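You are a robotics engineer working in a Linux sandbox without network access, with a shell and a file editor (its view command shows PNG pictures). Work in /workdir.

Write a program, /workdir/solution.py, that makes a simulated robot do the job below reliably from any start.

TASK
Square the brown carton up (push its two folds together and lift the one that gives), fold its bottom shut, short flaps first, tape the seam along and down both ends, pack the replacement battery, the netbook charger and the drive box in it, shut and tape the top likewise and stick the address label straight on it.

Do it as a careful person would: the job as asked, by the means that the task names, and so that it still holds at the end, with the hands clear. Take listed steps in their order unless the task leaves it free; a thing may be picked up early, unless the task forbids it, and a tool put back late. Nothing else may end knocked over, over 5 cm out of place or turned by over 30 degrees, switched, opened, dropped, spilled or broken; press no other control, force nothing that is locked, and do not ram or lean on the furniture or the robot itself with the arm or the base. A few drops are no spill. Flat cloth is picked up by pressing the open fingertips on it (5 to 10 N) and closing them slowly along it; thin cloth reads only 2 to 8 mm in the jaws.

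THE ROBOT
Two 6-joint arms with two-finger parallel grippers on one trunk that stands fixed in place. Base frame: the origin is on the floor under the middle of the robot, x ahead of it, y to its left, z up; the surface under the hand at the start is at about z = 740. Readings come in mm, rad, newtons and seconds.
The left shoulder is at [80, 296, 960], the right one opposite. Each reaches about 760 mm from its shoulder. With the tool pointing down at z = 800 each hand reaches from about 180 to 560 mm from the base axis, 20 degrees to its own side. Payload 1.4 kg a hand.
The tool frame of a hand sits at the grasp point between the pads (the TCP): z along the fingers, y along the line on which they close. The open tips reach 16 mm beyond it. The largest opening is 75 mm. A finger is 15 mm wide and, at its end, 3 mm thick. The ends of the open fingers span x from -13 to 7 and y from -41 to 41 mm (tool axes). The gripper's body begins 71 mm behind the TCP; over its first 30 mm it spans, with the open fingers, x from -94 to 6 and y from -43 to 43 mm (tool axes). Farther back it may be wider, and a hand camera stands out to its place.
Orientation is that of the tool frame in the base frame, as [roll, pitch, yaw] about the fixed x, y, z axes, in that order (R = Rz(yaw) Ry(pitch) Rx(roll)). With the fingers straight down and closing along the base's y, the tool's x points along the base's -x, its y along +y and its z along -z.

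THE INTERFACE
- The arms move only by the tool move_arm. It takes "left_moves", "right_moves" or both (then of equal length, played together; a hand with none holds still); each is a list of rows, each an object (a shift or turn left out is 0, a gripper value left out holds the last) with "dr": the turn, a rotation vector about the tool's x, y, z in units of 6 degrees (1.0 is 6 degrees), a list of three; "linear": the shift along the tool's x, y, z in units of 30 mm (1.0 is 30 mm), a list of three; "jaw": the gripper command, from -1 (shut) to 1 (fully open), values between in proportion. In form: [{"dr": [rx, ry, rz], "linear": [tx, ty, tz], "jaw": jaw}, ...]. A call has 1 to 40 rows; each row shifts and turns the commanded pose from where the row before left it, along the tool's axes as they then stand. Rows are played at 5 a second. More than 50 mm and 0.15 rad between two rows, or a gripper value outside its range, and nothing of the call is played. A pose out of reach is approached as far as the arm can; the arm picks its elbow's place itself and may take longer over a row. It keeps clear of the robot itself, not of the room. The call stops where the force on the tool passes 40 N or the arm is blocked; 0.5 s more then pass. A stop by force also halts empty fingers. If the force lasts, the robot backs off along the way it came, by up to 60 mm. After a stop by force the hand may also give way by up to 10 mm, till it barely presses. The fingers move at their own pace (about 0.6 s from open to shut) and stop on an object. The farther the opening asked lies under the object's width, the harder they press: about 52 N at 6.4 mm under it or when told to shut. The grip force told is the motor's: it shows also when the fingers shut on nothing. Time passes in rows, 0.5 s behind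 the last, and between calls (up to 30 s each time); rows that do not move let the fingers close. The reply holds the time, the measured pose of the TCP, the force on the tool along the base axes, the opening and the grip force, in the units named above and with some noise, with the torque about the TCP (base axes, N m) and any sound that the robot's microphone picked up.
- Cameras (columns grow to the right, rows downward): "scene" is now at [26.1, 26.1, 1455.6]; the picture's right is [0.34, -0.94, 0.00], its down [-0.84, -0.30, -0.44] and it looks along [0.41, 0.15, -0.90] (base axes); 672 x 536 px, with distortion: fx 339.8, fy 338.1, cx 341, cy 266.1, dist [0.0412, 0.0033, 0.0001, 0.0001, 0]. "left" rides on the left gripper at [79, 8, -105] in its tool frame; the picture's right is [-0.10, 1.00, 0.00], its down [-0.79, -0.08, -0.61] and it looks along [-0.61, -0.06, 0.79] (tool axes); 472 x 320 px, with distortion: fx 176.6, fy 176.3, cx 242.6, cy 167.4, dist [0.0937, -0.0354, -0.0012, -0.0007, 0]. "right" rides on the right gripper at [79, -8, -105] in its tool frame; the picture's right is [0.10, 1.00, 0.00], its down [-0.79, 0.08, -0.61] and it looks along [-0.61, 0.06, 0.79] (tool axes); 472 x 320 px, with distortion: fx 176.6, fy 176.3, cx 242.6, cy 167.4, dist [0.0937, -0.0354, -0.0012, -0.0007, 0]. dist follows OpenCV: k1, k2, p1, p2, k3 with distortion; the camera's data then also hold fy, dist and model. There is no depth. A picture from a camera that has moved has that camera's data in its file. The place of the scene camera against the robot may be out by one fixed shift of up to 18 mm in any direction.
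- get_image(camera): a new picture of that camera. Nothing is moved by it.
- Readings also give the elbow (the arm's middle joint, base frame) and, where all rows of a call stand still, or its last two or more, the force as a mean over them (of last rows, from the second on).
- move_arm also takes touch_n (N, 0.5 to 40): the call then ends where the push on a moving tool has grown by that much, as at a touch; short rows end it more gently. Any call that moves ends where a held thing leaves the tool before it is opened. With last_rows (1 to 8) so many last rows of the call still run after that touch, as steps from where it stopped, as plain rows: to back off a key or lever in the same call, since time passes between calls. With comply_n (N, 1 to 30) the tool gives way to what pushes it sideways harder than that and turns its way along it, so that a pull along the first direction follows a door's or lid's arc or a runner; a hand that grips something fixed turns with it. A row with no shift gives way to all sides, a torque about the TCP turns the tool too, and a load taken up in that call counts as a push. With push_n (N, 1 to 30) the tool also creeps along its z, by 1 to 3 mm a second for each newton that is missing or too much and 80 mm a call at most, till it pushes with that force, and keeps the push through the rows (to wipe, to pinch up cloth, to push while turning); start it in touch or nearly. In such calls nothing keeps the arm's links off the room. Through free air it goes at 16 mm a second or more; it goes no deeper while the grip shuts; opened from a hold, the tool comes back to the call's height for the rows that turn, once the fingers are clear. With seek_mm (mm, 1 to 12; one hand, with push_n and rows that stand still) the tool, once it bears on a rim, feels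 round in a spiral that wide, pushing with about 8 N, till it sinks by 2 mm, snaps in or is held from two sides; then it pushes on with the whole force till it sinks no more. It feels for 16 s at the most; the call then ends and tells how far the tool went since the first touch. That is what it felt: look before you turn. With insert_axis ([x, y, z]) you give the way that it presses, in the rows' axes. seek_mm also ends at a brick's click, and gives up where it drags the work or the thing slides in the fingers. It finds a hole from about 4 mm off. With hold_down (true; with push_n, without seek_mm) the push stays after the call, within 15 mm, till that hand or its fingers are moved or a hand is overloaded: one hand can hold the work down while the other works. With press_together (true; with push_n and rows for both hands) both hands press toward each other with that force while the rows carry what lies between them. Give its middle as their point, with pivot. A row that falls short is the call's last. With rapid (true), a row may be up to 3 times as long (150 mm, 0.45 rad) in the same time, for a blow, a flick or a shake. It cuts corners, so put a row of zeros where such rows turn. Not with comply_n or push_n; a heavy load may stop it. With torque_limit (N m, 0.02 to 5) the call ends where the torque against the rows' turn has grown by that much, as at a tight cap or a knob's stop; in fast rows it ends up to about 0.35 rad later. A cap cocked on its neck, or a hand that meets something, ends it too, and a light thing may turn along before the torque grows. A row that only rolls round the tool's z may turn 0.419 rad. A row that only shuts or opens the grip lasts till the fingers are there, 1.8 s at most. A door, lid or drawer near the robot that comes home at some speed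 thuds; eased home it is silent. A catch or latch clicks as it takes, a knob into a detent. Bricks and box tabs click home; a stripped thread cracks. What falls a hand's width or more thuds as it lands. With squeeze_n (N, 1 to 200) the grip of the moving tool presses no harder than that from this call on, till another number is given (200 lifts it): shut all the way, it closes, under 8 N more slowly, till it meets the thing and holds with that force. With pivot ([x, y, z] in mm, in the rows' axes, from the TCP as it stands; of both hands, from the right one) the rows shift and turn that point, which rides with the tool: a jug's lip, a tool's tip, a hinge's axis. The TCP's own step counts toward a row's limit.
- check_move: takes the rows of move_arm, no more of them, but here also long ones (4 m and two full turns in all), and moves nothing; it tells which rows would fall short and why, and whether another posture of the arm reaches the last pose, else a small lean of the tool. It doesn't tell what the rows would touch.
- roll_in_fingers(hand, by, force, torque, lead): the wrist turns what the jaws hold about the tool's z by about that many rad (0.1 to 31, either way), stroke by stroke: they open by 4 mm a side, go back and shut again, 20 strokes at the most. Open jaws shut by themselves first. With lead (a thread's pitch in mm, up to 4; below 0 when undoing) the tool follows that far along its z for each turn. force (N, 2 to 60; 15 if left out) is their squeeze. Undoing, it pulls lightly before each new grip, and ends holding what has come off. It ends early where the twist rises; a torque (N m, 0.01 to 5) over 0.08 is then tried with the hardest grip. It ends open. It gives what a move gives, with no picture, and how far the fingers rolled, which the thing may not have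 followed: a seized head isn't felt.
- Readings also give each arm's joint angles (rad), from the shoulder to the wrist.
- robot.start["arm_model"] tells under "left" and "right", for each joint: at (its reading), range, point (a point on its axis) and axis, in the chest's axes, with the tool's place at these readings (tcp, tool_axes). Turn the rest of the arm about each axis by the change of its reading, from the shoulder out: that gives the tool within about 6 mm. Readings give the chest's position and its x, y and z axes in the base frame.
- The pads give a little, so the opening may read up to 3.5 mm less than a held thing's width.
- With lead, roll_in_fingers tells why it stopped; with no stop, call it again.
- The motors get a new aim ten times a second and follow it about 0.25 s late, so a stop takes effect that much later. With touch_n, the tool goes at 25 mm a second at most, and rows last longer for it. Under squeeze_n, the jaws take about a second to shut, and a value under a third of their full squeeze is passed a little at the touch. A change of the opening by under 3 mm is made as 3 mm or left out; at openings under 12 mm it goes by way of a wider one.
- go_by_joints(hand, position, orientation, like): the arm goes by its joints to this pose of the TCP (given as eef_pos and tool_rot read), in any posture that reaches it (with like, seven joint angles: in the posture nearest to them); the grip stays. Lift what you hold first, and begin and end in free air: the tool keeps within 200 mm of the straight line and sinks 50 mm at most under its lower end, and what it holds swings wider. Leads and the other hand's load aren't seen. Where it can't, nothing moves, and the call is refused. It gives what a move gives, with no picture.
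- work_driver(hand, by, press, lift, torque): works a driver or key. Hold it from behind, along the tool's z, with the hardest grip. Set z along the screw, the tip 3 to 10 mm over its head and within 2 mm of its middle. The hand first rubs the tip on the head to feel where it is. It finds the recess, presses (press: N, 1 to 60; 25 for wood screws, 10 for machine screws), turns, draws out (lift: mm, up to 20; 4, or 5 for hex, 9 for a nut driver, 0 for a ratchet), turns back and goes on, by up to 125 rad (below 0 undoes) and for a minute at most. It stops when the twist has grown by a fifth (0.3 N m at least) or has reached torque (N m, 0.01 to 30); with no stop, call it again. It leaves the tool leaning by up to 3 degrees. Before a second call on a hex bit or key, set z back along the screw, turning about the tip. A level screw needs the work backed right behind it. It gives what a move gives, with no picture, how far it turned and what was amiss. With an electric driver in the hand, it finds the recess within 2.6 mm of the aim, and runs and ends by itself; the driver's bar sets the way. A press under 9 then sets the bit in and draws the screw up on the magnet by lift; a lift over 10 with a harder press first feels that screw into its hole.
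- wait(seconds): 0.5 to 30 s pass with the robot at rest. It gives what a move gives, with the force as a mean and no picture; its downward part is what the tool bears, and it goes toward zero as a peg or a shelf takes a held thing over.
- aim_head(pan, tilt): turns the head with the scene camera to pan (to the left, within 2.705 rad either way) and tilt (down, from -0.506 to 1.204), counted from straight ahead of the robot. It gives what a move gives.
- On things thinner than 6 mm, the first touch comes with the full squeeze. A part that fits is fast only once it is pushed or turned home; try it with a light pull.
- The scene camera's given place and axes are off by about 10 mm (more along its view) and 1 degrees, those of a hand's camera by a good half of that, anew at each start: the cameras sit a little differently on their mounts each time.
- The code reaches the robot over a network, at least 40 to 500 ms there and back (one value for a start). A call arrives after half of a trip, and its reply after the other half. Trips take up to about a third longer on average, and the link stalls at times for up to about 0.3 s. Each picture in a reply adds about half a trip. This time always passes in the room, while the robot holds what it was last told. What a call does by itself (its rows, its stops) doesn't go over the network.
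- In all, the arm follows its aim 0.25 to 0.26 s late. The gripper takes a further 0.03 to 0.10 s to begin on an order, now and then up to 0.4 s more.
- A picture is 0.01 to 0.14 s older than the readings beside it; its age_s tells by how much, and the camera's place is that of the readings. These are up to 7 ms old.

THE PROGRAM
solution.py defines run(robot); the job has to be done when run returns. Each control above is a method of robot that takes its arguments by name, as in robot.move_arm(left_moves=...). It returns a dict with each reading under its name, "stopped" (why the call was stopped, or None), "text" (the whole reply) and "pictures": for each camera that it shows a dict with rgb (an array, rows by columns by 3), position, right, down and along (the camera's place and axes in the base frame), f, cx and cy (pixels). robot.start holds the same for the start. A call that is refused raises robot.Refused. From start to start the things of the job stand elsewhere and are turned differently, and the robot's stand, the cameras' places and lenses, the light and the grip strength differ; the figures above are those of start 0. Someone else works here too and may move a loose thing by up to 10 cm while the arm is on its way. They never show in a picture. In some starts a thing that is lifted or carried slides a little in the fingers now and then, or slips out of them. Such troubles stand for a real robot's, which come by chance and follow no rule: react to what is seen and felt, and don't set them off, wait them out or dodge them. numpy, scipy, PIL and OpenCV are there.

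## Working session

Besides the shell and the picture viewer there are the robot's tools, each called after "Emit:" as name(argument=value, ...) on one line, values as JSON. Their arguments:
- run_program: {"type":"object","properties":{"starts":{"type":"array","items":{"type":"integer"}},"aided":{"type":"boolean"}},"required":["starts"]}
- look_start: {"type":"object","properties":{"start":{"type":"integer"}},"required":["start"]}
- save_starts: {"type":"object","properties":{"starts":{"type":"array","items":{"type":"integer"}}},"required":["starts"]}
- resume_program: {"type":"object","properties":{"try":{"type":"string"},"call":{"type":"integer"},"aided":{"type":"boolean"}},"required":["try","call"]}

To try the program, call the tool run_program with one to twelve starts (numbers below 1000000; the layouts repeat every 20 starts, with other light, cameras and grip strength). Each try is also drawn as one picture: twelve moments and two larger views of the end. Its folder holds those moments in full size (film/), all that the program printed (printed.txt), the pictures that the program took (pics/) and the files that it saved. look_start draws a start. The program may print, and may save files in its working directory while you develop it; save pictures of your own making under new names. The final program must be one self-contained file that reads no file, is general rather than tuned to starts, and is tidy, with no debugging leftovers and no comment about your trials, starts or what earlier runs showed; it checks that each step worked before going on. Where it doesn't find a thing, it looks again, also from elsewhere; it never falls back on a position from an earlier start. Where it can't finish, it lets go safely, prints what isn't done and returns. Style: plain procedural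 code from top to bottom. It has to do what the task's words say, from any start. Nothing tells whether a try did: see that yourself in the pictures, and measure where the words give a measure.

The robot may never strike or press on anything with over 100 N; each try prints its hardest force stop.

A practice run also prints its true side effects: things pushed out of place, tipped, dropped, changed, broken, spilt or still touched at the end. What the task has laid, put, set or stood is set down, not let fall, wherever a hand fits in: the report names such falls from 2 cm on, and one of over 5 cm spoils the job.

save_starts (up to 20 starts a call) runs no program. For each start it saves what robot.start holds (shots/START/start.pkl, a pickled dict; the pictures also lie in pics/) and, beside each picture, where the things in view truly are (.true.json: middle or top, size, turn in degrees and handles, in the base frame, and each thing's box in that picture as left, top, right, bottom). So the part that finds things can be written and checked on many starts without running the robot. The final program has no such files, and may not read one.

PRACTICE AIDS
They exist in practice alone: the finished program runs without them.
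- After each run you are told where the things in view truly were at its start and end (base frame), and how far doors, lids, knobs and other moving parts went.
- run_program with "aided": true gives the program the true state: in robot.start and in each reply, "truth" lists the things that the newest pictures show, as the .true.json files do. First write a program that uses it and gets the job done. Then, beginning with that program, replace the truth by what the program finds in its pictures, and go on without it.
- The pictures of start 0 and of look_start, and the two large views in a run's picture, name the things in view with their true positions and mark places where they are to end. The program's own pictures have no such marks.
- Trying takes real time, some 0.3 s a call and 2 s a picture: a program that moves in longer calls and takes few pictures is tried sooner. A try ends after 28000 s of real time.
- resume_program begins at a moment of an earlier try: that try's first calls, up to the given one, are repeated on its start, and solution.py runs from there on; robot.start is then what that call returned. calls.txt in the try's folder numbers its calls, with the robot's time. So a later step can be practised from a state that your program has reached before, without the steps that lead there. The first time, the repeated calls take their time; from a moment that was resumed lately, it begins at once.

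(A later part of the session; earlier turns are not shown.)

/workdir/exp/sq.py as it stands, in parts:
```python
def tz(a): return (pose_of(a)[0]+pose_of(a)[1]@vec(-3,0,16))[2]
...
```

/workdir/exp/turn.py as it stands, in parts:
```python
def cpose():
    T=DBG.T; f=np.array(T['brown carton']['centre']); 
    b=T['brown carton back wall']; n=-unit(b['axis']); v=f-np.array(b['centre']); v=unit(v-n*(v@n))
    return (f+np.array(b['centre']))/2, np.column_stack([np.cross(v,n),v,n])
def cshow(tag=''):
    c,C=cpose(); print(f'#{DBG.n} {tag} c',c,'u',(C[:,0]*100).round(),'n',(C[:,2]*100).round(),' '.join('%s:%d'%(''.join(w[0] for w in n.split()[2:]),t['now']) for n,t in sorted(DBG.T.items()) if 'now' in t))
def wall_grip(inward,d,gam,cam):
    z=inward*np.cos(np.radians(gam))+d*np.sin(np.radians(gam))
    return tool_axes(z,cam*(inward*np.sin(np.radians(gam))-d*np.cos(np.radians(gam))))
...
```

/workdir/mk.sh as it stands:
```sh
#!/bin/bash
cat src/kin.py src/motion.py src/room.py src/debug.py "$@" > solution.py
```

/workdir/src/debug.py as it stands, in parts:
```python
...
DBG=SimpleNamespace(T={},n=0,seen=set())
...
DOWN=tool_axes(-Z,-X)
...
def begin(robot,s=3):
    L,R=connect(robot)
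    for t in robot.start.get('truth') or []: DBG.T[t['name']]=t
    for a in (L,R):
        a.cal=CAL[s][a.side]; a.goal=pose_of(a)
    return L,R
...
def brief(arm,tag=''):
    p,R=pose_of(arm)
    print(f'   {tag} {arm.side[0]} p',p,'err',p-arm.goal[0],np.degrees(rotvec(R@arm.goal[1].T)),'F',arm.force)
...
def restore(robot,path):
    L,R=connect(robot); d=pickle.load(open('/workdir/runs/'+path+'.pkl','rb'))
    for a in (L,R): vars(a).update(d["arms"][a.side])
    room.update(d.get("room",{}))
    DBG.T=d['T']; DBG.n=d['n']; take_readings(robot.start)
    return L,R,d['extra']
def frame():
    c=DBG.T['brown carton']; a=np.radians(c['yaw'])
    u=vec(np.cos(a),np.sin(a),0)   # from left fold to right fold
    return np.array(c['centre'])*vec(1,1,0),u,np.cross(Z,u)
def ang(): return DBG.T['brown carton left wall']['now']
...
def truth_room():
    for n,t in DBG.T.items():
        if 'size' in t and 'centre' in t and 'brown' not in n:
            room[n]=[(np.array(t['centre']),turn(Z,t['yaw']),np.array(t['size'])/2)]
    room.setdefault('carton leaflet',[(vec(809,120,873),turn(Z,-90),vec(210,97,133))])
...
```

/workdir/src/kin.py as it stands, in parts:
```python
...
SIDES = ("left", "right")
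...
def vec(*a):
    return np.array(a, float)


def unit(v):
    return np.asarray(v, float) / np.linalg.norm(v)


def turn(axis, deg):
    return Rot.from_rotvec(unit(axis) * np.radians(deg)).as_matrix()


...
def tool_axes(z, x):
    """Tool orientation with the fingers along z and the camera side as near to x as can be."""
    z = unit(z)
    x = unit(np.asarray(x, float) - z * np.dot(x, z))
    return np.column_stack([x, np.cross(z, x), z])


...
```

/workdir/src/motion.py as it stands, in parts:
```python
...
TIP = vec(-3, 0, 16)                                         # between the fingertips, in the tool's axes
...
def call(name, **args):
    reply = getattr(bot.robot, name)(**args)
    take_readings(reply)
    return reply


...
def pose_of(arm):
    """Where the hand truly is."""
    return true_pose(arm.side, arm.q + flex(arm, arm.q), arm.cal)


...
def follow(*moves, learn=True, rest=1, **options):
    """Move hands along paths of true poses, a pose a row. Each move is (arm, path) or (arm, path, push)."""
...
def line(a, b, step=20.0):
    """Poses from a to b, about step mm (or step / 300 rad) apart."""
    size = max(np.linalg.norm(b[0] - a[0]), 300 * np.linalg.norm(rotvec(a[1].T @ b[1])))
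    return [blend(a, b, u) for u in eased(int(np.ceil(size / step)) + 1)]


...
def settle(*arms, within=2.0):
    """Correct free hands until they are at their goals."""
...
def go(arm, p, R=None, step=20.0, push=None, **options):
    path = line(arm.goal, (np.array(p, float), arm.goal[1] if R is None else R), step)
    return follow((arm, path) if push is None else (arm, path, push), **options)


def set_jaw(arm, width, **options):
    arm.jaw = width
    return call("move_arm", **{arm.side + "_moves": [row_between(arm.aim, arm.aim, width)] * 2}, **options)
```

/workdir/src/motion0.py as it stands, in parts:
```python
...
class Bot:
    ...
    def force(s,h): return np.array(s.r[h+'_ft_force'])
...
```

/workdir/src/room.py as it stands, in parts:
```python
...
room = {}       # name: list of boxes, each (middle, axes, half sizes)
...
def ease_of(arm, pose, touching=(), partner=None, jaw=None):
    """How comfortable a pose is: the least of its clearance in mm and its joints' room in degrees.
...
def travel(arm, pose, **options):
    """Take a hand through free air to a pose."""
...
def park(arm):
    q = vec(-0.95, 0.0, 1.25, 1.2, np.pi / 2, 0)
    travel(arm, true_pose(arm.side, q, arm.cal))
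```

Emit:
resume_program(try="021_start3", call=45, aided=true)

```text
start 3: the program ran to its end; ended at 235 s after 79 calls; force stops 0; side effects: none; picture: runs/023_start3/film.png
truly, at the start (base frame, mm): brown carton middle [420.0, -30.0, 742.0], turned -90.0 degrees; replacement battery middle [490.0, 289.0, 749.0], turned -27.0 degrees; brown carton inside top [380.0, -30.0, 813.0], turned -90.0 degrees; netbook charger middle [488.0, 151.0, 754.0], turned -9.0 degrees; drive box middle [614.0, 28.0, 751.0], turned 123.0 degrees; address label middle [650.0, -190.0, 815.0], turned -90.0 degrees; brown carton back bottom flap middle [339.0, -170.0, 751.0], turned to 0.0 degrees (shut 90.0, open 0.0); brown carton front bottom flap middle [339.0, -30.0, 742.0], turned to 0.0 degrees (shut 90.0, open 0.0); brown carton back wall middle [420.0, -170.0, 751.0], turned to 178.0 degrees (shut 90.0, open 0.0); brown carton left bottom flap middle [343.0, 10.0, 748.0], turned to 0.0 degrees (shut 90.0, open 0.0); brown carton left wall middle [420.0, 10.0, 748.0], turned to 2.0 degrees (shut 90.0, open 0.0); brown carton back top flap middle [501.0, -170.0, 751.0], turned to 0.0 degrees (shut 90.0, open 0.0); brown carton front top flap middle [501.0, -30.0, 742.0], turned to 0.0 degrees (shut 90.0, open 0.0); brown carton left top flap middle [497.0, 10.0, 748.0], turned to 0.0 degrees (shut 90.0, open 0.0); red tape gun middle [464.0, -406.0, 769.0], turned 10.0 degrees; label feeder middle [676.0, -190.0, 777.0], turned -90.0 degrees
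truly, at the end (base frame, mm): brown carton middle [422.0, -67.0, 742.0], turned -77.0 degrees; replacement battery middle [490.0, 289.0, 749.0], turned -27.0 degrees; netbook charger middle [486.0, 172.0, 754.0], turned -9.0 degrees; drive box middle [614.0, 28.0, 751.0], turned 123.0 degrees; address label middle [650.0, -190.0, 815.0], turned -90.0 degrees; brown carton left wall middle [400.0, 33.0, 813.0], turned to 82.1 degrees (shut 90.0, open 0.0); brown carton right wall middle [449.0, -185.0, 813.0], turned to 82.1 degrees (shut 90.0, open 0.0); brown carton left bottom flap middle [324.0, 16.0, 813.0], turned to -0.1 degrees (shut 90.0, open 0.0); brown carton right bottom flap middle [374.0, -202.0, 813.0], turned to 0.0 degrees (shut 90.0, open 0.0); brown carton right top flap middle [525.0, -168.0, 813.0], turned to -0.3 degrees (shut 90.0, open 0.0); brown carton left top flap middle [475.0, 50.0, 813.0], turned to 0.7 degrees (shut 90.0, open 0.0); brown carton back wall middle [427.0, -85.0, 884.0], turned to 97.9 degrees (shut 90.0, open 0.0); brown carton back bottom flap middle [347.0, -103.0, 884.0], turned to 0.1 degrees (shut 90.0, open 0.0); brown carton front bottom flap middle [343.0, -85.0, 742.0], turned to 0.7 degrees (shut 90.0, open 0.0); brown carton back top flap middle [506.0, -67.0, 885.0], turned to -1.0 degrees (shut 90.0, open 0.0); brown carton front top flap middle [502.0, -48.0, 742.0], turned to 1.2 degrees (shut 90.0, open 0.0)
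truly, parts that move: brown carton back bottom flap turns from 90 (shut) to 0 (open) degrees: 0 at the start, 0 to 0.1 on the way, 0.1 at the end; brown carton front bottom flap turns from 90 (shut) to 0 (open) degrees: 0 at the start, 0 to 0.7 on the way, 0.7 at the end; brown carton back wall turns from 90 (shut) to 0 (open) degrees: 178 at the start, 88 to 178 on the way, 97.9 at the end; brown carton left bottom flap turns from 90 (shut) to 0 (open) degrees: 0 at the start, -0.1 to 0 on the way, -0.1 at the end; brown carton left wall turns from 90 (shut) to 0 (open) degrees: 2 at the start, 2 to 92 on the way, 82.1 at the end; brown carton back top flap turns from 90 (shut) to 0 (open) degrees: 0 at the start, -1.1 to 0 on the way, -1 at the end; brown carton front top flap turns from 90 (shut) to 0 (open) degrees: 0 at the start, 0 to 1.3 on the way, 1.2 at the end; brown carton left top flap turns from 90 (shut) to 0 (open) degrees: 0 at the start, 0 to 0.7 on the way, 0.7 at the end
30 -1 55 0 de 0 ease 42 hands [19.6 28.4] walls [0.0, 40.0] lw 75.2
15 -1 55 0 de 315 ease 21 hands [ 4.9 27. ] walls [3.0, 29.0] lw 80.2
0 1 the left arm finds no free way
15 1 the left arm finds no free way
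30 1 55 0 de 45 ease 7 hands [18.3 22.4] walls [0.0, 22.0] lw 82.5
40 1 the left arm finds no free way
30 1 0 0 de 45 ease 5 hands [24.9 29.6] walls [0.0, 37.0] lw 76.4
15 1 0 0 de 45 ease -51 hands [ 2.9 24.9] walls [2.0, 27.0] lw 79.9
20 -1 0 0 de 30 ease 25 hands [20.5 22.9] walls [0.0, 33.0] lw 78.0
15 1 the left arm finds no free way
15 1 the left arm finds no free way
```

```bash
cd /workdir
cat > exp/e22.py <<'EOF'
def run(robot):
    L,R=begin(robot); L.cal[8]-=4; R.cal[8]+=2.5
    call('aim_head',pan=0,tilt=1.0); call('get_image',camera='scene'); truth_room()
    for a in (L,R): park(a)
    for a,y in ((L,10),(R,-90)):
      for jaw,ty,tx in ((55,0,0),(55,15,0),(55,30,0),(55,42,0),(55,-15,0),(55,-30,0),(55,0,20),(0,0,0),(0,0,20),(0,0,40),(0,30,0)):
        a.jaw=jaw; c,u,w=frame(); p=vec(c[0],c[1]+y,752+ (8*np.sin(np.radians(abs(ty))))+(jaw/2+3)*np.sin(np.radians(tx)))
        # ty>0: camera side leans down
        best=max(((ease_of(a,(p-T@TIP+Z*5,T),touching=('table',)),k,T) for k in range(-180,180,30) for T in [turn(Z,k)@DOWN@turn(Y,-ty)@turn(X,tx)]),key=lambda b:b[0]); T=best[2]
        p=p-T@TIP
        travel(a,(p+Z*25,T)); go(a,p+Z*8,step=6); settle(a)
        go(a,p+Z*8+Y*15,step=4); f1=a.force[1]; go(a,p+Z*8,step=4); f2=a.force[1]
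        go(a,p-Z*2,step=3,push=-Z*12,learn=False); follow((a,[a.goal]*3),learn=False); c0=frame()[0]; y0=pose_of(a)[0][1]; fz=a.force[2]
        go(a,p-Z*2+Y*30,step=4,learn=False); g1=a.force[1]; d1=pose_of(a)[0][1]-y0; c1=frame()[0][1]-c0[1]
        go(a,p-Z*2-Y*5,step=4,learn=False); g2=a.force[1]; d2=pose_of(a)[0][1]-y0; c2=frame()[0][1]-c0[1]
        print(a.side[0],jaw,ty,tx,'k',best[1],'cam dz %.0f'%(T[2,0]*100),'fz',fz,'air',round(f2-f1,1),'on',round(g2-g1,1),'hand %.0f %.0f carton %.0f %.0f'%(d1,d2,c1,c2))
        go(a,p+Z*30,push=0*Z,learn=False)
      park(a)
EOF
./mk.sh exp/turn.py exp/e22.py
```

```text
(no output)
```

Emit:
run_program(starts=[3], aided=true)

```text
start 3: the program ran to its end; ended at 519 s after 264 calls; force stops 0; side effects: none; picture: runs/024_start3/film.png
truly, at the start (base frame, mm): brown carton middle [420.0, -30.0, 742.0], turned -90.0 degrees; replacement battery middle [490.0, 289.0, 749.0], turned -27.0 degrees; brown carton inside top [380.0, -30.0, 813.0], turned -90.0 degrees; netbook charger middle [488.0, 151.0, 754.0], turned -9.0 degrees; drive box middle [614.0, 28.0, 751.0], turned 123.0 degrees; address label middle [650.0, -190.0, 815.0], turned -90.0 degrees; brown carton back bottom flap middle [339.0, -170.0, 751.0], turned to 0.0 degrees (shut 90.0, open 0.0); brown carton front bottom flap middle [339.0, -30.0, 742.0], turned to 0.0 degrees (shut 90.0, open 0.0); brown carton back wall middle [420.0, -170.0, 751.0], turned to 178.0 degrees (shut 90.0, open 0.0); brown carton left bottom flap middle [343.0, 10.0, 748.0], turned to 0.0 degrees (shut 90.0, open 0.0); brown carton left wall middle [420.0, 10.0, 748.0], turned to 2.0 degrees (shut 90.0, open 0.0); brown carton back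 top flap middle [501.0, -170.0, 751.0], turned to 0.0 degrees (shut 90.0, open 0.0); brown carton front top flap middle [501.0, -30.0, 742.0], turned to 0.0 degrees (shut 90.0, open 0.0); brown carton left top flap middle [497.0, 10.0, 748.0], turned to 0.0 degrees (shut 90.0, open 0.0); red tape gun middle [464.0, -406.0, 769.0], turned 10.0 degrees; label feeder middle [676.0, -190.0, 777.0], turned -90.0 degrees
truly, at the end (base frame, mm): brown carton middle [396.0, -7.0, 742.0], turned -91.0 degrees; replacement battery middle [490.0, 289.0, 749.0], turned -27.0 degrees; brown carton inside top [356.0, -6.0, 813.0], turned -91.0 degrees; netbook charger middle [488.0, 151.0, 754.0], turned -9.0 degrees; drive box middle [614.0, 28.0, 751.0], turned 123.0 degrees; address label middle [650.0, -190.0, 815.0], turned -90.0 degrees; folded blue t-shirt middle [413.0, -730.0, 771.0], turned -89.0 degrees; folded grey t-shirt middle [405.0, -738.0, 750.0], turned -91.0 degrees
truly, parts that move: brown carton back bottom flap turns from 90 (shut) to 0 (open) degrees: 0 at the start, 0 to 0 on the way, 0 at the end; brown carton front bottom flap turns from 90 (shut) to 0 (open) degrees: 0 at the start, 0 to 0 on the way, 0 at the end; brown carton back wall turns from 90 (shut) to 0 (open) degrees: 178 at the start, 178 to 178 on the way, 178 at the end; brown carton left bottom flap turns from 90 (shut) to 0 (open) degrees: 0 at the start, 0 to 0 on the way, 0 at the end; brown carton left wall turns from 90 (shut) to 0 (open) degrees: 2 at the start, 2 to 2 on the way, 2 at the end; brown carton back top flap turns from 90 (shut) to 0 (open) degrees: 0 at the start, 0 to 0 on the way, 0 at the end; brown carton front top flap turns from 90 (shut) to 0 (open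) degrees: 0 at the start, 0 to 0 on the way, 0 at the end; brown carton left top flap turns from 90 (shut) to 0 (open) degrees: 0 at the start, 0 to 0 on the way, 0 at the end
l 55 0 0 k -120 cam dz 0 fz 16.9 air 16.3 on 15.2 hand 2 -3 carton 0 0
l 55 15 0 k -30 cam dz -26 fz 19.8 air 13.0 on 13.2 hand 5 1 carton 0 0
l 55 30 0 k 0 cam dz -50 fz 18.3 air 11.5 on 10.7 hand 4 -1 carton 0 0
l 55 42 0 k 30 cam dz -67 fz 17.9 air 12.4 on 16.6 hand 3 -3 carton 1 1
l 55 -15 0 k 60 cam dz 26 fz 15.4 air 7.8 on 14.7 hand 6 1 carton 0 1
l 55 -30 0 k 60 cam dz 50 fz 15.4 air 7.8 on 15.9 hand 10 4 carton 4 4
l 55 0 20 k 30 cam dz 0 fz 17.7 air 7.7 on 13.3 hand 5 2 carton 0 3
l 0 0 0 k -120 cam dz 0 fz 16.6 air 15.5 on 11.7 hand 5 0 carton 0 0
l 0 0 20 k 30 cam dz 0 fz 16.6 air 5.8 on 13.4 hand 8 6 carton 2 6
l 0 0 40 k 0 cam dz 0 fz 14.2 air 4.0 on 16.2 hand 16 7 carton 12 9
l 0 30 0 k 0 cam dz -50 fz 18.5 air 11.5 on 10.9 hand 6 0 carton 0 0
r 55 0 0 k -30 cam dz 0 fz 15.5 air 9.5 on 14.0 hand 6 -0 carton 0 0
r 55 15 0 k 30 cam dz -26 fz 12.5 air 6.9 on 11.7 hand 3 -2 carton 0 0
r 55 30 0 k -30 cam dz -50 fz 13.4 air 10.4 on 13.7 hand 4 -1 carton 0 0
r 55 42 0 k -30 cam dz -67 fz 15.3 air 7.2 on 13.3 hand 5 -0 carton 0 0
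r 55 -15 0 k -60 cam dz 26 fz 14.6 air 4.4 on 13.4 hand 14 6 carton 8 8
r 55 -30 0 k 120 cam dz 50 fz 11.8 air 10.2 on 16.6 hand 11 6 carton 7 7
r 55 0 20 k 90 cam dz 0 fz 13.2 air 9.3 on 11.7 hand 5 0 carton 0 0
r 0 0 0 k -30 cam dz 0 fz 13.4 air 8.5 on 10.7 hand 3 -2 carton 0 0
r 0 0 20 k 60 cam dz 0 fz 15.0 air 10.6 on 14.2 hand 5 -0 carton 0 0
r 0 0 40 k 90 cam dz 0 fz 13.8 air 9.5 on 11.5 hand 4 -0 carton 0 0
r 0 30 0 k -30 cam dz -50 fz 13.6 air 10.2 on 9.5 hand 5 0 carton 0 0
```

```bash
cd /workdir && cat > exp/e23.py <<'EOF'
def run(robot):
    L,R,E=restore(robot,'021_start3/ck_a'); G,c0,u=E['G'],E['c0'],E['u']; w=np.cross(Z,u); I=np.eye(3)
    G['right']=(-u,wall_grip(-u,turn(u,60)@-Z,30,1))
    def at(arm,c,off=0):
        inward,T=G[arm.side]
        return c-inward*(113+off)-T@vec(-3,0,16),T
    go(R,*at(R,c0,30)); settle(R)
    follow(*[(a,line(a.goal,at(a,c0,4),6)) for a in (L,R)])
    B=np.column_stack([u,w,Z])
    def rep(t):
        tl,tr=[(pose_of(a)[0]+pose_of(a)[1]@TIP-c0)@B for a in (L,R)]; wl,wr=[(np.array(DBG.T['brown carton %s wall'%s]['centre'])-c0)@B for s in SIDES]
        print(t,'Ltip',tl,'wall',wl,'F',L.force@B,'| Rtip',tr,'wall',wr,'lw',ang())
    follow(*[(a,[at(a,c0,3)]*5,G[a.side][0]*10) for a in (L,R)],learn=False); rep('held')
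    for d in (w*20,-w*20,0*w,Z*15,Z*30,0*Z,-Z*25,0*Z):
        go(L,*at(L,c0+d,3),step=4,learn=False); rep(str(d@B))
    follow(*[(a,[a.goal]*3+line(a.goal,at(a,c0,40),8),0*Z) for a in (L,R)],learn=False); park(R)
    call('get_image',camera='scene'); c0,C=cpose(); u=unit(C[:,0]*vec(1,1,0)); w=np.cross(Z,u)
    room['carton']=[(c0,np.column_stack([u,w,Z]),vec(113,116,73))]
    f=np.array(DBG.T['brown carton left bottom flap']['centre'])
    best=max(((ease_of(L,(f-w*10,T),touching=('carton',),jaw=30),k,s,T) for k in (20,30,40,50) for s in (1,-1) for z in [w*np.cos(np.radians(k))-Z*np.sin(np.radians(k))] for T in [tool_axes(z,s*Z)]),key=lambda b:b[0]); print(best[:3]); T=best[3]
    L.jaw=30; travel(L,(f-w*10-T[:,2]*70,T)); settle(L); go(L,f-w*10,step=8); settle(L); 
    for d in (30,0): go(L,f-w*10+Z*d,step=5); print('air',L.force)
    set_jaw(L,0,squeeze_n=20); print(L.width)
    for d in (20,50,90,130,90,130,0):
        go(L,f-w*10+Z*d,step=5); cshow(str(d)); brief(L)
    set_jaw(L,30)
EOF
./mk.sh exp/turn.py exp/e23.py
```

```text
(no output)
```

Emit:
resume_program(try="021_start3", call=45, aided=true)

```text
start 3: the program crashed; ended at 140 s after 19 calls; force stops 0; side effects: none; picture: runs/025_start3/film.png
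truly, at the start (base frame, mm): brown carton middle [420.0, -30.0, 742.0], turned -90.0 degrees; replacement battery middle [490.0, 289.0, 749.0], turned -27.0 degrees; brown carton inside top [380.0, -30.0, 813.0], turned -90.0 degrees; netbook charger middle [488.0, 151.0, 754.0], turned -9.0 degrees; drive box middle [614.0, 28.0, 751.0], turned 123.0 degrees; address label middle [650.0, -190.0, 815.0], turned -90.0 degrees; brown carton back bottom flap middle [339.0, -170.0, 751.0], turned to 0.0 degrees (shut 90.0, open 0.0); brown carton front bottom flap middle [339.0, -30.0, 742.0], turned to 0.0 degrees (shut 90.0, open 0.0); brown carton back wall middle [420.0, -170.0, 751.0], turned to 178.0 degrees (shut 90.0, open 0.0); brown carton left bottom flap middle [343.0, 10.0, 748.0], turned to 0.0 degrees (shut 90.0, open 0.0); brown carton left wall middle [420.0, 10.0, 748.0], turned to 2.0 degrees (shut 90.0, open 0.0); brown carton back top flap middle [501.0, -170.0, 751.0], turned to 0.0 degrees (shut 90.0, open 0.0); brown carton front top flap middle [501.0, -30.0, 742.0], turned to 0.0 degrees (shut 90.0, open 0.0); brown carton left top flap middle [497.0, 10.0, 748.0], turned to 0.0 degrees (shut 90.0, open 0.0); red tape gun middle [464.0, -406.0, 769.0], turned 10.0 degrees; label feeder middle [676.0, -190.0, 777.0], turned -90.0 degrees
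truly, at the end (base frame, mm): brown carton middle [458.0, -62.0, 751.0], turned -87.0 degrees; replacement battery middle [490.0, 289.0, 749.0], turned -27.0 degrees; netbook charger middle [488.0, 151.0, 754.0], turned -9.0 degrees; drive box middle [614.0, 28.0, 751.0], turned 123.0 degrees; address label middle [650.0, -190.0, 815.0], turned -90.0 degrees; brown carton left bottom flap middle [370.0, 41.0, 817.0], turned to 1.3 degrees (shut 90.0, open 0.0); brown carton left wall middle [447.0, 45.0, 824.0], turned to 87.4 degrees (shut 90.0, open 0.0); brown carton back bottom flap middle [365.0, -74.0, 888.0], turned to -0.8 degrees (shut 90.0, open 0.0); brown carton front bottom flap middle [377.0, -66.0, 745.0], turned to 1.3 degrees (shut 90.0, open 0.0); brown carton left top flap middle [524.0, 49.0, 830.0], turned to 0.7 degrees (shut 90.0, open 0.0); brown carton back wall middle [446.0, -70.0, 894.0], turned to 92.6 degrees (shut 90.0, open 0.0); brown carton back top flap middle [527.0, -67.0, 902.0], turned to -1.0 degrees (shut 90.0, open 0.0); brown carton front top flap middle [539.0, -58.0, 759.0], turned to 1.7 degrees (shut 90.0, open 0.0); brown carton right bottom flap middle [381.0, -182.0, 815.0], turned to 0.0 degrees (shut 90.0, open 0.0); brown carton right top flap middle [535.0, -175.0, 828.0], turned to -0.3 degrees (shut 90.0, open 0.0); folded blue t-shirt middle [413.0, -730.0, 771.0], turned -89.0 degrees
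truly, parts that move: brown carton back bottom flap turns from 90 (shut) to 0 (open) degrees: 0 at the start, -1 to 0.1 on the way, -0.8 at the end; brown carton front bottom flap turns from 90 (shut) to 0 (open) degrees: 0 at the start, 0 to 1.3 on the way, 1.3 at the end; brown carton back wall turns from 90 (shut) to 0 (open) degrees: 178 at the start, 45 to 178 on the way, 92.6 at the end; brown carton left bottom flap turns from 90 (shut) to 0 (open) degrees: 0 at the start, -0.1 to 2.9 on the way, 1.3 at the end; brown carton left wall turns from 90 (shut) to 0 (open) degrees: 2 at the start, 2 to 135 on the way, 87.4 at the end; brown carton back top flap turns from 90 (shut) to 0 (open) degrees: 0 at the start, -1.1 to 0 on the way, -1 at the end; brown carton front top flap turns from 90 (shut) to 0 (open) degrees: 0 at the start, 0 to 1.7 on the way, 1.7 at the end; brown carton left top flap turns from 90 (shut) to 0 (open) degrees: 0 at the start, 0 to 0.7 on the way, 0.7 at the end
held Ltip [-119.2   -6.4   -8.2] wall [-113.5    1.2    0.5] F [-10.7   0.9   3.6] | Rtip [112.4  -6.1  -6.4] wall [110.2  -2.6   0.5] lw 90.0
[-0. 20.  0.] Ltip [-118.1   18.3   -6.7] wall [-112.7   20.4    0.5] F [-12.7  -2.3   2.7] | Rtip [111.8  -7.5  -6.5] wall [110.   -3.6   0.5] lw 93.0
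[  0. -20.   0.] Ltip [-95.6 -19.3  33.8] wall [-97.6  14.3 118.5] F [-2.9  2.  -4.8] | Rtip [ 93.6 -13.1  -5.6] wall [ 89.2 -10.5  -0.5] lw 131.4
[0. 0. 0.] Ltip [-86.3  -5.7  37.9] wall [-87.8  27.6 126.5] F [-3.9 -2.4  3.6] | Rtip [ 93.1 -13.7  -3.8] wall [ 90.2 -10.7  -1.5] lw 135.0
[ 0.  0. 15.] Ltip [-91.9  -9.   38.6] wall [-89.3  24.9 128.5] F [ 1.1  2.4 -6.2] | Rtip [ 90.5 -15.1  -1.6] wall [ 87.8 -12.3  -0.5] lw 132.7
[ 0.  0. 30.] Ltip [-91.7 -11.   52. ] wall [-83.9  21.7 142.5] F [ 0.6  4.1 -5.1] | Rtip [ 88.4 -16.    0.2] wall [ 83.7 -12.5  -0.5] lw 131.7
[0. 0. 0.] Ltip [-86.7  -4.5  41.8] wall [-85.6  28.2 132.5] F [-5.5 -2.4  5.2] | Rtip [ 88.4 -16.1   1. ] wall [ 86.6 -13.1  -0.5] lw 134.7
[  0.   0. -25.] Ltip [-88.2   1.3  23.6] wall [-92.2  35.7 120.5] F [-5.7 -2.1  6. ] | Rtip [ 88.  -16.4   2.1] wall [ 87.4 -14.3  -1.5] lw 132.8
[0. 0. 0.] Ltip [-93.5  -7.3  23.4] wall [-96.6  29.4 118.5] F [ 0.1  2.8 -5.8] | Rtip [ 88.  -17.    2.7] wall [ 86.4 -14.1  -1.5] lw 132.1
(np.float64(7.023442342779013), 20, -1)
  [64] left hand out of reach, approached as far as the arm can: row 18 (row 18: the arm would meet the robot's body; short by 6.0 mm and 0.087 rad)
Traceback (most recent call last):
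  File "solution.py", line 578, in run
    L.jaw=30; travel(L,(f-w*10-T[:,2]*70,T)); settle(L); go(L,f-w*10,step=8); settle(L);
              ~~~~~~^^^^^^^^^^^^^^^^^^^^^^^^
  File "solution.py", line 428, in travel
    raise Trouble("the %s arm was stopped on its way: %s" % (arm.side, stopped))
<run_path>.Trouble: the left arm was stopped on its way: row 18 (row 18: the arm would meet the robot's body; short by 6.0 mm and 0.087 rad)
```

```bash
cd /workdir && cat > exp/e24.py <<'EOF'
def run(robot):
    L,R,E=restore(robot,'021_start3/ck_a')
    for zc,tilt,jaw,f in ((872,45,55,8),(872,45,0,8),(872,30,55,14),(813,45,55,5),(765,35,55,8)):
        call('get_image',camera='scene'); c0,C=cpose(); c0[2]=813; u=unit(C[:,0]*vec(1,1,0)); w=np.cross(Z,u); B=np.column_stack([u,w,Z])
        room['carton']=[(c0,B,vec(113,116,73))]; G={}
        def at(arm,c,off=0):
            inward,T=G[arm.side]
            return c-inward*(113+off)-T@vec(7,0,16),T
        for a,inw in ((L,u),(R,-u)): G[a.side]=(inw,wall_grip(inw,-Z,tilt if a is L else 45,1)); a.jaw=jaw
        def rep(t):
            tl,tr=[(pose_of(a)[0]+pose_of(a)[1]@TIP-c0)@B for a in (L,R)]; wl,wr=[(np.array(DBG.T['brown carton %s wall'%s]['centre'])-c0)@B for s in SIDES]
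            print(t,'Ltip',tl,'wall',wl,'F',L.force@B,'| Rtip',tr,'wall',wr,'F',R.force@B,'lw',ang())
        c=np.r_[c0[:2],zc]; print(zc,tilt,jaw,f,[round(ease_of(a,at(a,c,20),touching=('carton',))) for a in (L,R)])
        try:
            for a in (L,R): travel(a,at(a,c,35))
        except Trouble as e: print(e); continue
        settle(L,R); follow(*[(a,line(a.goal,at(a,c,4),6)) for a in (L,R)])
        follow(*[(a,[at(a,c,1)]*5,G[a.side][0]*f) for a in (L,R)],learn=False); rep('held')
        for h in (30,0):
            follow(*[(a,line(a.goal,at(a,c+Z*h,1),4)) for a in (L,R)],learn=False); rep(' %d'%h)
        follow(*[(a,[a.goal]*3+line(a.goal,at(a,c,40),8),0*Z) for a in (L,R)],learn=False)
EOF
./mk.sh exp/turn.py exp/e24.py
```

```text
(no output)
```

Emit:
resume_program(try="021_start3", call=45, aided=true)

```text
start 3: the program ran to its end; ended at 98 s after 5 calls; force stops 0; side effects: tape gun is still touched; picture: runs/026_start3/film.png
truly, at the start (base frame, mm): brown carton middle [420.0, -30.0, 742.0], turned -90.0 degrees; replacement battery middle [490.0, 289.0, 749.0], turned -27.0 degrees; brown carton inside top [380.0, -30.0, 813.0], turned -90.0 degrees; netbook charger middle [488.0, 151.0, 754.0], turned -9.0 degrees; drive box middle [614.0, 28.0, 751.0], turned 123.0 degrees; address label middle [650.0, -190.0, 815.0], turned -90.0 degrees; brown carton back bottom flap middle [339.0, -170.0, 751.0], turned to 0.0 degrees (shut 90.0, open 0.0); brown carton front bottom flap middle [339.0, -30.0, 742.0], turned to 0.0 degrees (shut 90.0, open 0.0); brown carton back wall middle [420.0, -170.0, 751.0], turned to 178.0 degrees (shut 90.0, open 0.0); brown carton left bottom flap middle [343.0, 10.0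, 748.0], turned to 0.0 degrees (shut 90.0, open 0.0); brown carton left wall middle [420.0, 10.0, 748.0], turned to 2.0 degrees (shut 90.0, open 0.0); brown carton back top flap middle [501.0, -170.0, 751.0], turned to 0.0 degrees (shut 90.0, open 0.0); brown carton front top flap middle [501.0, -30.0, 742.0], turned to 0.0 degrees (shut 90.0, open 0.0); brown carton left top flap middle [497.0, 10.0, 748.0], turned to 0.0 degrees (shut 90.0, open 0.0); red tape gun middle [464.0, -406.0, 769.0], turned 10.0 degrees; label feeder middle [676.0, -190.0, 777.0], turned -90.0 degrees
truly, at the end (base frame, mm): brown carton middle [452.0, -76.0, 742.0], turned -79.0 degrees; replacement battery middle [490.0, 289.0, 749.0], turned -27.0 degrees; netbook charger middle [488.0, 151.0, 754.0], turned -9.0 degrees; drive box middle [614.0, 28.0, 751.0], turned 123.0 degrees; address label middle [650.0, -190.0, 815.0], turned -90.0 degrees; brown carton right wall middle [474.0, -183.0, 814.0], turned to 92.0 degrees (shut 90.0, open 0.0); brown carton left wall middle [430.0, 36.0, 814.0], turned to 92.0 degrees (shut 90.0, open 0.0); brown carton right bottom flap middle [398.0, -199.0, 814.0], turned to 0.0 degrees (shut 90.0, open 0.0); brown carton left bottom flap middle [354.0, 21.0, 814.0], turned to -0.1 degrees (shut 90.0, open 0.0); brown carton left top flap middle [506.0, 51.0, 814.0], turned to 0.7 degrees (shut 90.0, open 0.0); brown carton right top flap middle [550.0, -168.0, 814.0], turned to -0.3 degrees (shut 90.0, open 0.0); brown carton back wall middle [451.0, -71.0, 885.0], turned to 88.0 degrees (shut 90.0, open 0.0); brown carton back bottom flap middle [372.0, -87.0, 885.0], turned to 0.1 degrees (shut 90.0, open 0.0); brown carton front bottom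 flap middle [373.0, -92.0, 742.0], turned to 0.3 degrees (shut 90.0, open 0.0); red tape gun middle [468.0, -410.0, 769.0], turned 6.0 degrees; brown carton front top flap middle [532.0, -60.0, 743.0], turned to 1.3 degrees (shut 90.0, open 0.0)
truly, parts that move: brown carton back bottom flap turns from 90 (shut) to 0 (open) degrees: 0 at the start, 0 to 0.1 on the way, 0.1 at the end; brown carton front bottom flap turns from 90 (shut) to 0 (open) degrees: 0 at the start, 0 to 0.3 on the way, 0.3 at the end; brown carton back wall turns from 90 (shut) to 0 (open) degrees: 178 at the start, 88 to 178 on the way, 88 at the end; brown carton left bottom flap turns from 90 (shut) to 0 (open) degrees: 0 at the start, -0.1 to 0 on the way, -0.1 at the end; brown carton left wall turns from 90 (shut) to 0 (open) degrees: 2 at the start, 2 to 92 on the way, 92 at the end; brown carton back top flap turns from 90 (shut) to 0 (open) degrees: 0 at the start, 0 to 0 on the way, 0 at the end; brown carton front top flap turns from 90 (shut) to 0 (open) degrees: 0 at the start, 0 to 1.3 on the way, 1.3 at the end; brown carton left top flap turns from 90 (shut) to 0 (open) degrees: 0 at the start, 0 to 0.7 on the way, 0.7 at the end
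872 45 55 8 [-56, 16]
the left arm finds no free way
872 45 0 8 [-56, 16]
the left arm finds no free way
872 30 55 14 [-62, 16]
the left arm finds no free way
813 45 55 5 [-56, 7]
the left arm finds no free way
765 35 55 8 [-59, -20]
the left arm finds no free way
```

```bash
cd /workdir && python - <<'EOF'
s=open('exp/e24.py').read()
s=s.replace("for zc,tilt,jaw,f in ((872,45,55,8),(872,45,0,8),(872,30,55,14),(813,45,55,5),(765,35,55,8)):","go(R,R.goal[0]+Z*60)\n    for zc,tilt,jaw,f in ((872,45,0,8),(872,20,0,8),(865,20,30,14),(813,30,0,5),(770,50,0,8)):")
s=s.replace("        for a,inw in ((L,u),(R,-u)): G[a.side]=(inw,wall_grip(inw,-Z,tilt if a is L else 45,1)); a.jaw=jaw\n",
"""        for a,inw in ((L,u),(R,-u)):
            a.jaw=jaw; cands=[]
            for de in range(0,360,20):
                for ro in ((0,180) if jaw else range(0,360,45)):
                    G[a.side]=(inw,wall_grip(inw,turn(u,de)@-Z,tilt if a is L else max(tilt,32),1)@turn(Z,ro))
                    cands.append((min(ease_of(a,at(a,np.r_[c0[:2],zc],o),touching=('carton',)) for o in (0,35)),de,ro,G[a.side]))
            b=max(cands,key=lambda k:k[0]); G[a.side]=b[3]; print('  ',a.side,round(b[0]),b[1:3])
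""").replace("T@vec(7,0,16)","T@TIP").replace("at(a,c,4),6)","at(a,c,8),6)").replace("at(a,c,1)]*5","at(a,c,4)]*5").replace("c+Z*h,1)","c+Z*h,4)")
open('exp/e24.py','w').write(s)
EOF
./mk.sh exp/turn.py exp/e24.py
```

```text
(no output)
```

Emit:
resume_program(try="021_start3", call=45, aided=true)

```text
start 3: the program ran to its end; ended at 225 s after 57 calls; force stops 0; side effects: none; picture: runs/027_start3/film.png
truly, at the start (base frame, mm): brown carton middle [420.0, -30.0, 742.0], turned -90.0 degrees; replacement battery middle [490.0, 289.0, 749.0], turned -27.0 degrees; brown carton inside top [380.0, -30.0, 813.0], turned -90.0 degrees; netbook charger middle [488.0, 151.0, 754.0], turned -9.0 degrees; drive box middle [614.0, 28.0, 751.0], turned 123.0 degrees; address label middle [650.0, -190.0, 815.0], turned -90.0 degrees; brown carton back bottom flap middle [339.0, -170.0, 751.0], turned to 0.0 degrees (shut 90.0, open 0.0); brown carton front bottom flap middle [339.0, -30.0, 742.0], turned to 0.0 degrees (shut 90.0, open 0.0); brown carton back wall middle [420.0, -170.0, 751.0], turned to 178.0 degrees (shut 90.0, open 0.0); brown carton left bottom flap middle [343.0, 10.0, 748.0], turned to 0.0 degrees (shut 90.0, open 0.0); brown carton left wall middle [420.0, 10.0, 748.0], turned to 2.0 degrees (shut 90.0, open 0.0); brown carton back top flap middle [501.0, -170.0, 751.0], turned to 0.0 degrees (shut 90.0, open 0.0); brown carton front top flap middle [501.0, -30.0, 742.0], turned to 0.0 degrees (shut 90.0, open 0.0); brown carton left top flap middle [497.0, 10.0, 748.0], turned to 0.0 degrees (shut 90.0, open 0.0); red tape gun middle [464.0, -406.0, 769.0], turned 10.0 degrees; label feeder middle [676.0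, -190.0, 777.0], turned -90.0 degrees
truly, at the end (base frame, mm): brown carton middle [431.0, -15.0, 742.0], turned -91.0 degrees; replacement battery middle [490.0, 289.0, 749.0], turned -27.0 degrees; brown carton inside top [391.0, -14.0, 813.0], turned -91.0 degrees; netbook charger middle [488.0, 151.0, 754.0], turned -9.0 degrees; drive box middle [614.0, 28.0, 751.0], turned 123.0 degrees; address label middle [650.0, -190.0, 815.0], turned -90.0 degrees; brown carton right wall middle [428.0, -164.0, 802.0], turned to 57.7 degrees (shut 90.0, open 0.0); brown carton left wall middle [433.0, 59.0, 804.0], turned to 57.7 degrees (shut 90.0, open 0.0); brown carton right top flap middle [505.0, -166.0, 802.0], turned to -0.3 degrees (shut 90.0, open 0.0); brown carton left bottom flap middle [355.0, 61.0, 804.0], turned to -0.1 degrees (shut 90.0, open 0.0); brown carton right bottom flap middle [351.0, -162.0, 802.0], turned to 0.9 degrees (shut 90.0, open 0.0); brown carton left top flap middle [510.0, 57.0, 804.0], turned to 0.7 degrees (shut 90.0, open 0.0); brown carton back wall middle [430.0, -90.0, 864.0], turned to 122.3 degrees (shut 90.0, open 0.0); brown carton front bottom flap middle [350.0, -13.0, 742.0], turned to 0.2 degrees (shut 90.0, open 0.0); brown carton back top flap middle [511.0, -91.0, 864.0], turned to -0.8 degrees (shut 90.0, open 0.0); brown carton back bottom flap middle [348.0, -88.0, 864.0], turned to 0.3 degrees (shut 90.0, open 0.0)
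truly, parts that move: brown carton back bottom flap turns from 90 (shut) to 0 (open) degrees: 0 at the start, 0 to 0.3 on the way, 0.3 at the end; brown carton front bottom flap turns from 90 (shut) to 0 (open) degrees: 0 at the start, 0 to 0.3 on the way, 0.2 at the end; brown carton back wall turns from 90 (shut) to 0 (open) degrees: 178 at the start, 45 to 178 on the way, 122.3 at the end; brown carton left bottom flap turns from 90 (shut) to 0 (open) degrees: 0 at the start, -0.1 to 0 on the way, -0.1 at the end; brown carton left wall turns from 90 (shut) to 0 (open) degrees: 2 at the start, 2 to 135 on the way, 57.7 at the end; brown carton back top flap turns from 90 (shut) to 0 (open) degrees: 0 at the start, -1.1 to 0 on the way, -0.8 at the end; brown carton front top flap turns from 90 (shut) to 0 (open) degrees: 0 at the start, 0 to 1.3 on the way, 1.1 at the end; brown carton left top flap turns from 90 (shut) to 0 (open) degrees: 0 at the start, 0 to 0.7 on the way, 0.7 at the end
[-12.9  -4.1   0.5] | Rtip [117.   -2.4  59.5] wall [112.8  -0.    1. ] F [10.4  3.1 -2. ] lw 91.5
 30 Ltip [-95.   -3.1  97.6] wall [-104.1   -2.7    1. ] F [-0.1  0.1 -3.9] | Rtip [ 87.9  -8.5 103.3] wall [119.8  -0.5   1. ] F [ 2.1  2.5 -3.3] lw 87.2
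 0 Ltip [-93.8   2.   75.9] wall [-104.1   -2.7    1. ] F [-0.2 -0.6  2.4] | Rtip [92.2 -7.2 74.7] wall [119.8  -0.5   1. ] F [-0.9  0.9  2.1] lw 87.2
   left 57 (40, 90)
   right 29 (40, 0)
872 20 0 8 [56, 30]
held Ltip [-105.9   -9.8   68.1] wall [-120.7  -12.    -1. ] F [-4.3 -3.   2.3] | Rtip [96.2 -8.8 58.4] wall [91.6 -4.3 69. ] F [ 4.5  3.4 -3.5] lw 55.1
 30 Ltip [-104.6   -6.7   98.4] wall [-146.8  -14.6   -1. ] F [-0.4 -0.2 -3.8] | Rtip [97.1 -8.  94.8] wall [ 77.  -10.4  -2. ] F [ 0.   0.  -3.2] lw 76.9
 0 Ltip [-103.5   -3.7   76.6] wall [-146.8  -14.6   -1. ] F [0.2 1.  3.5] | Rtip [98.7 -4.8 70.8] wall [ 77.  -10.4  -2. ] F [ 0.8 -0.7  2.8] lw 76.8
   left 41 (20, 180)
   right 37 (20, 0)
865 20 30 14 [43, 40]
held Ltip [-97.7  -6.9  68.2] wall [-84.9  17.   66. ] F [-8.  -1.9  1.3] | Rtip [ 91.3 -11.4  60. ] wall [123.4 -14.9  -6. ] F [ 9.2  4.9 -2. ] lw 135.0
 30 Ltip [-92.2  -9.2 107.7] wall [-90.5  19.4   1. ] F [-0.2 -0.1 -2.9] | Rtip [ 87.6 -13.5  92.3] wall [129.3 -20.4   1. ] F [ 1.2  2.2 -3.8] lw 92.4
 0 Ltip [-89.8  -7.4  87.8] wall [-93.4  20.1   0. ] F [-0.7  0.2  4.4] | Rtip [83.6 -9.4 87.6] wall [127.3 -19.9   1. ] F [0.3 0.3 7.4] lw 94.5
   left 46 (20, 90)
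   right 42 (0, 270)
813 30 0 5 [48, 42]
held Ltip [-115.3   -2.2    1.1] wall [-112.     2.7    1. ] F [-4.2 -5.   1.4] | Rtip [113.7  -1.7   1.4] wall [112.2   0.3   1. ] F [ 8.   6.1 -1.4] lw 92.0
 30 Ltip [-115.8   -3.2   25.4] wall [-111.     2.7    1. ] F [-3.2 -0.5 -3.9] | Rtip [113.7  -3.5  32.8] wall [112.2   0.3   1. ] F [ 2.3 -0.1 -4.1] lw 91.9
 0 Ltip [-115.3    1.5    5.2] wall [-111.     2.7    1. ] F [-4.1  0.   3.2] | Rtip [114.9  -0.2   6.3] wall [112.2   0.3   1. ] F [ 2.9 -1.6  2.9] lw 91.9
   left 18 (40, 45)
   right 25 (60, 315)
770 50 0 8 [23, 25]
held Ltip [-118.8    2.6  -42.7] wall [-110.7   -0.5    1. ] F [-11.5  -3.8   3.8] | Rtip [119.9   1.  -44.6] wall [113.6  -0.7   1. ] F [11.4  0.4  3.8] lw 90.2
 30 Ltip [-96.3 -17.   -4.7] wall [-91.4 -16.5 -10. ] F [-1.   4.  -4.4] | Rtip [ 95.5 -19.1 -13.4] wall [124.5 -22.2  45. ] F [ 0.5  3.2 -6. ] lw 41.6
 0 Ltip [-89.9   2.4 -12.2] wall [-84.5   1.2 -16. ] F [-2.4 -3.4  6.5] | Rtip [ 97.8 -14.  -39.1] wall [133.7 -18.7  20. ] F [ 2.  -1.8  2.8] lw 37.5
```

```bash
cd /workdir && cat > exp/e25.py <<'EOF'
def run(robot):
    L,R,E=restore(robot,'015_start3/ck_c'); call('get_image',camera='scene'); truth_room()
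    for a,uu,zz,f in ((L,-100,887,6),(L,-100,887,12),(R,100,887,6),(R,100,887,12),(L,-200,740,6),(L,-200,740,12),(R,165,740,12)):
        call('get_image',camera='scene'); c0,C=cpose(); u=unit(C[:,0]*vec(1,1,0)); w=np.cross(Z,u); room['carton']=[(c0,np.column_stack([u,w,Z]),vec(113,116,73))]
        a.jaw=0; p=np.r_[(c0+u*uu-w*(100 if zz<800 else 10))[:2],zz]; sg=1 if a is L else -1
        best=max(((ease_of(a,(p-T@TIP+Z*15,T),touching=('table','carton')),k,T) for k in range(-180,180,30) for T in [turn(w,-sg*(15 if zz>800 else 25))@turn(Z,k)@DOWN]),key=lambda b:b[0]); T=best[2]
        p=p-T@TIP; travel(a,(p+Z*30,T)); settle(a); y0=pose_of(a)[0]
        go(a,p+Z*30+w*25,step=4,learn=False); air=(pose_of(a)[0]-y0)@w; go(a,p+Z*30,step=4); go(a,p+Z*8,step=6); settle(a)
        go(a,p-Z*1,step=3,push=-Z*f,learn=False); follow((a,[a.goal]*3),learn=False); c0=cpose()[0]; y0=pose_of(a)[0]; fz=a.force[2]; out=[]
        for d in (25,-10):
            go(a,p-Z*1+w*d,step=4,learn=False); out+=[(pose_of(a)[0]-y0)@w,(cpose()[0]-c0)@w]
        print(a.side[0],uu,zz,f,'ease',round(best[0]),'z %.1f'%tz(a),'fz',fz,'air %.0f'%air,'hand %.0f carton %.0f | hand %.0f carton %.0f'%tuple(out),'lw',ang())
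        go(a,p+Z*30,push=0*Z,learn=False)
EOF
./mk.sh exp/sq.py exp/turn.py exp/e25.py
```

```text
(no output)
```

Emit:
resume_program(try="015_start3", call=37, aided=true)

```text
start 3: the program ran to its end; ended at 262 s after 112 calls; force stops 0; side effects: none; picture: runs/028_start3/film.png
truly, at the start (base frame, mm): brown carton middle [420.0, -30.0, 742.0], turned -90.0 degrees; replacement battery middle [490.0, 289.0, 749.0], turned -27.0 degrees; brown carton inside top [380.0, -30.0, 813.0], turned -90.0 degrees; netbook charger middle [488.0, 151.0, 754.0], turned -9.0 degrees; drive box middle [614.0, 28.0, 751.0], turned 123.0 degrees; address label middle [650.0, -190.0, 815.0], turned -90.0 degrees; brown carton back bottom flap middle [339.0, -170.0, 751.0], turned to 0.0 degrees (shut 90.0, open 0.0); brown carton front bottom flap middle [339.0, -30.0, 742.0], turned to 0.0 degrees (shut 90.0, open 0.0); brown carton back wall middle [420.0, -170.0, 751.0], turned to 178.0 degrees (shut 90.0, open 0.0); brown carton left bottom flap middle [343.0, 10.0, 748.0], turned to 0.0 degrees (shut 90.0, open 0.0); brown carton left wall middle [420.0, 10.0, 748.0], turned to 2.0 degrees (shut 90.0, open 0.0); brown carton back top flap middle [501.0, -170.0, 751.0], turned to 0.0 degrees (shut 90.0, open 0.0); brown carton front top flap middle [501.0, -30.0, 742.0], turned to 0.0 degrees (shut 90.0, open 0.0); brown carton left top flap middle [497.0, 10.0, 748.0], turned to 0.0 degrees (shut 90.0, open 0.0); red tape gun middle [464.0, -406.0, 769.0], turned 10.0 degrees; label feeder middle [676.0, -190.0, 777.0], turned -90.0 degrees
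truly, at the end (base frame, mm): brown carton middle [444.0, -72.0, 742.0], turned -80.0 degrees; replacement battery middle [490.0, 289.0, 749.0], turned -27.0 degrees; netbook charger middle [488.0, 151.0, 754.0], turned -9.0 degrees; drive box middle [614.0, 28.0, 751.0], turned 123.0 degrees; address label middle [650.0, -190.0, 815.0], turned -90.0 degrees; brown carton right bottom flap middle [387.0, -194.0, 814.0], turned to 0.0 degrees (shut 90.0, open 0.0); brown carton left bottom flap middle [348.0, 27.0, 814.0], turned to -0.1 degrees (shut 90.0, open 0.0); brown carton right wall middle [464.0, -180.0, 814.0], turned to 91.5 degrees (shut 90.0, open 0.0); brown carton left wall middle [424.0, 40.0, 814.0], turned to 91.5 degrees (shut 90.0, open 0.0); brown carton front bottom flap middle [364.0, -86.0, 742.0], turned to 1.0 degrees (shut 90.0, open 0.0); red tape gun middle [464.0, -406.0, 769.0], turned 10.0 degrees; brown carton right top flap middle [540.0, -167.0, 814.0], turned to -0.3 degrees (shut 90.0, open 0.0); brown carton left top flap middle [500.0, 53.0, 814.0], turned to 0.7 degrees (shut 90.0, open 0.0); brown carton back bottom flap middle [363.0, -82.0, 885.0], turned to 0.1 degrees (shut 90.0, open 0.0); brown carton back wall middle [444.0, -68.0, 885.0], turned to 88.5 degrees (shut 90.0, open 0.0); brown carton back top flap middle [524.0, -54.0, 886.0], turned to -1.1 degrees (shut 90.0, open 0.0)
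truly, parts that move: brown carton back bottom flap turns from 90 (shut) to 0 (open) degrees: 0 at the start, 0 to 0.1 on the way, 0.1 at the end; brown carton front bottom flap turns from 90 (shut) to 0 (open) degrees: 0 at the start, 0 to 1 on the way, 1 at the end; brown carton back wall turns from 90 (shut) to 0 (open) degrees: 178 at the start, 84.9 to 178 on the way, 88.5 at the end; brown carton left bottom flap turns from 90 (shut) to 0 (open) degrees: 0 at the start, -0.1 to 0 on the way, -0.1 at the end; brown carton left wall turns from 90 (shut) to 0 (open) degrees: 2 at the start, 2 to 95.1 on the way, 91.5 at the end; brown carton back top flap turns from 90 (shut) to 0 (open) degrees: 0 at the start, -1.1 to 0 on the way, -1.1 at the end; brown carton front top flap turns from 90 (shut) to 0 (open) degrees: 0 at the start, 0 to 0 on the way, 0 at the end; brown carton left top flap turns from 90 (shut) to 0 (open) degrees: 0 at the start, 0 to 0.7 on the way, 0.7 at the end
l -100 887 6 ease 42 z 890.1 fz 8.2 air 22 hand 8 carton 3 | hand 3 carton 3 lw 89.2
l -100 887 12 ease 41 z 888.9 fz 14.0 air 25 hand 3 carton 0 | hand -2 carton 0 lw 85.8
r 100 887 6 ease 29 z 886.5 fz 7.5 air 21 hand 5 carton 1 | hand -1 carton 0 lw 90.1
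r 100 887 12 ease 29 z 886.0 fz 13.0 air 25 hand 2 carton -0 | hand -2 carton -0 lw 93.6
l -200 740 6 ease 54 z 742.5 fz 14.8 air 25 hand 3 carton 0 | hand -1 carton 0 lw 91.5
l -200 740 12 ease 54 z 742.8 fz 22.1 air 27 hand 3 carton 0 | hand -1 carton 0 lw 91.5
r 165 740 12 ease 29 z 741.4 fz 16.8 air 25 hand 2 carton 0 | hand 0 carton 0 lw 91.5
```

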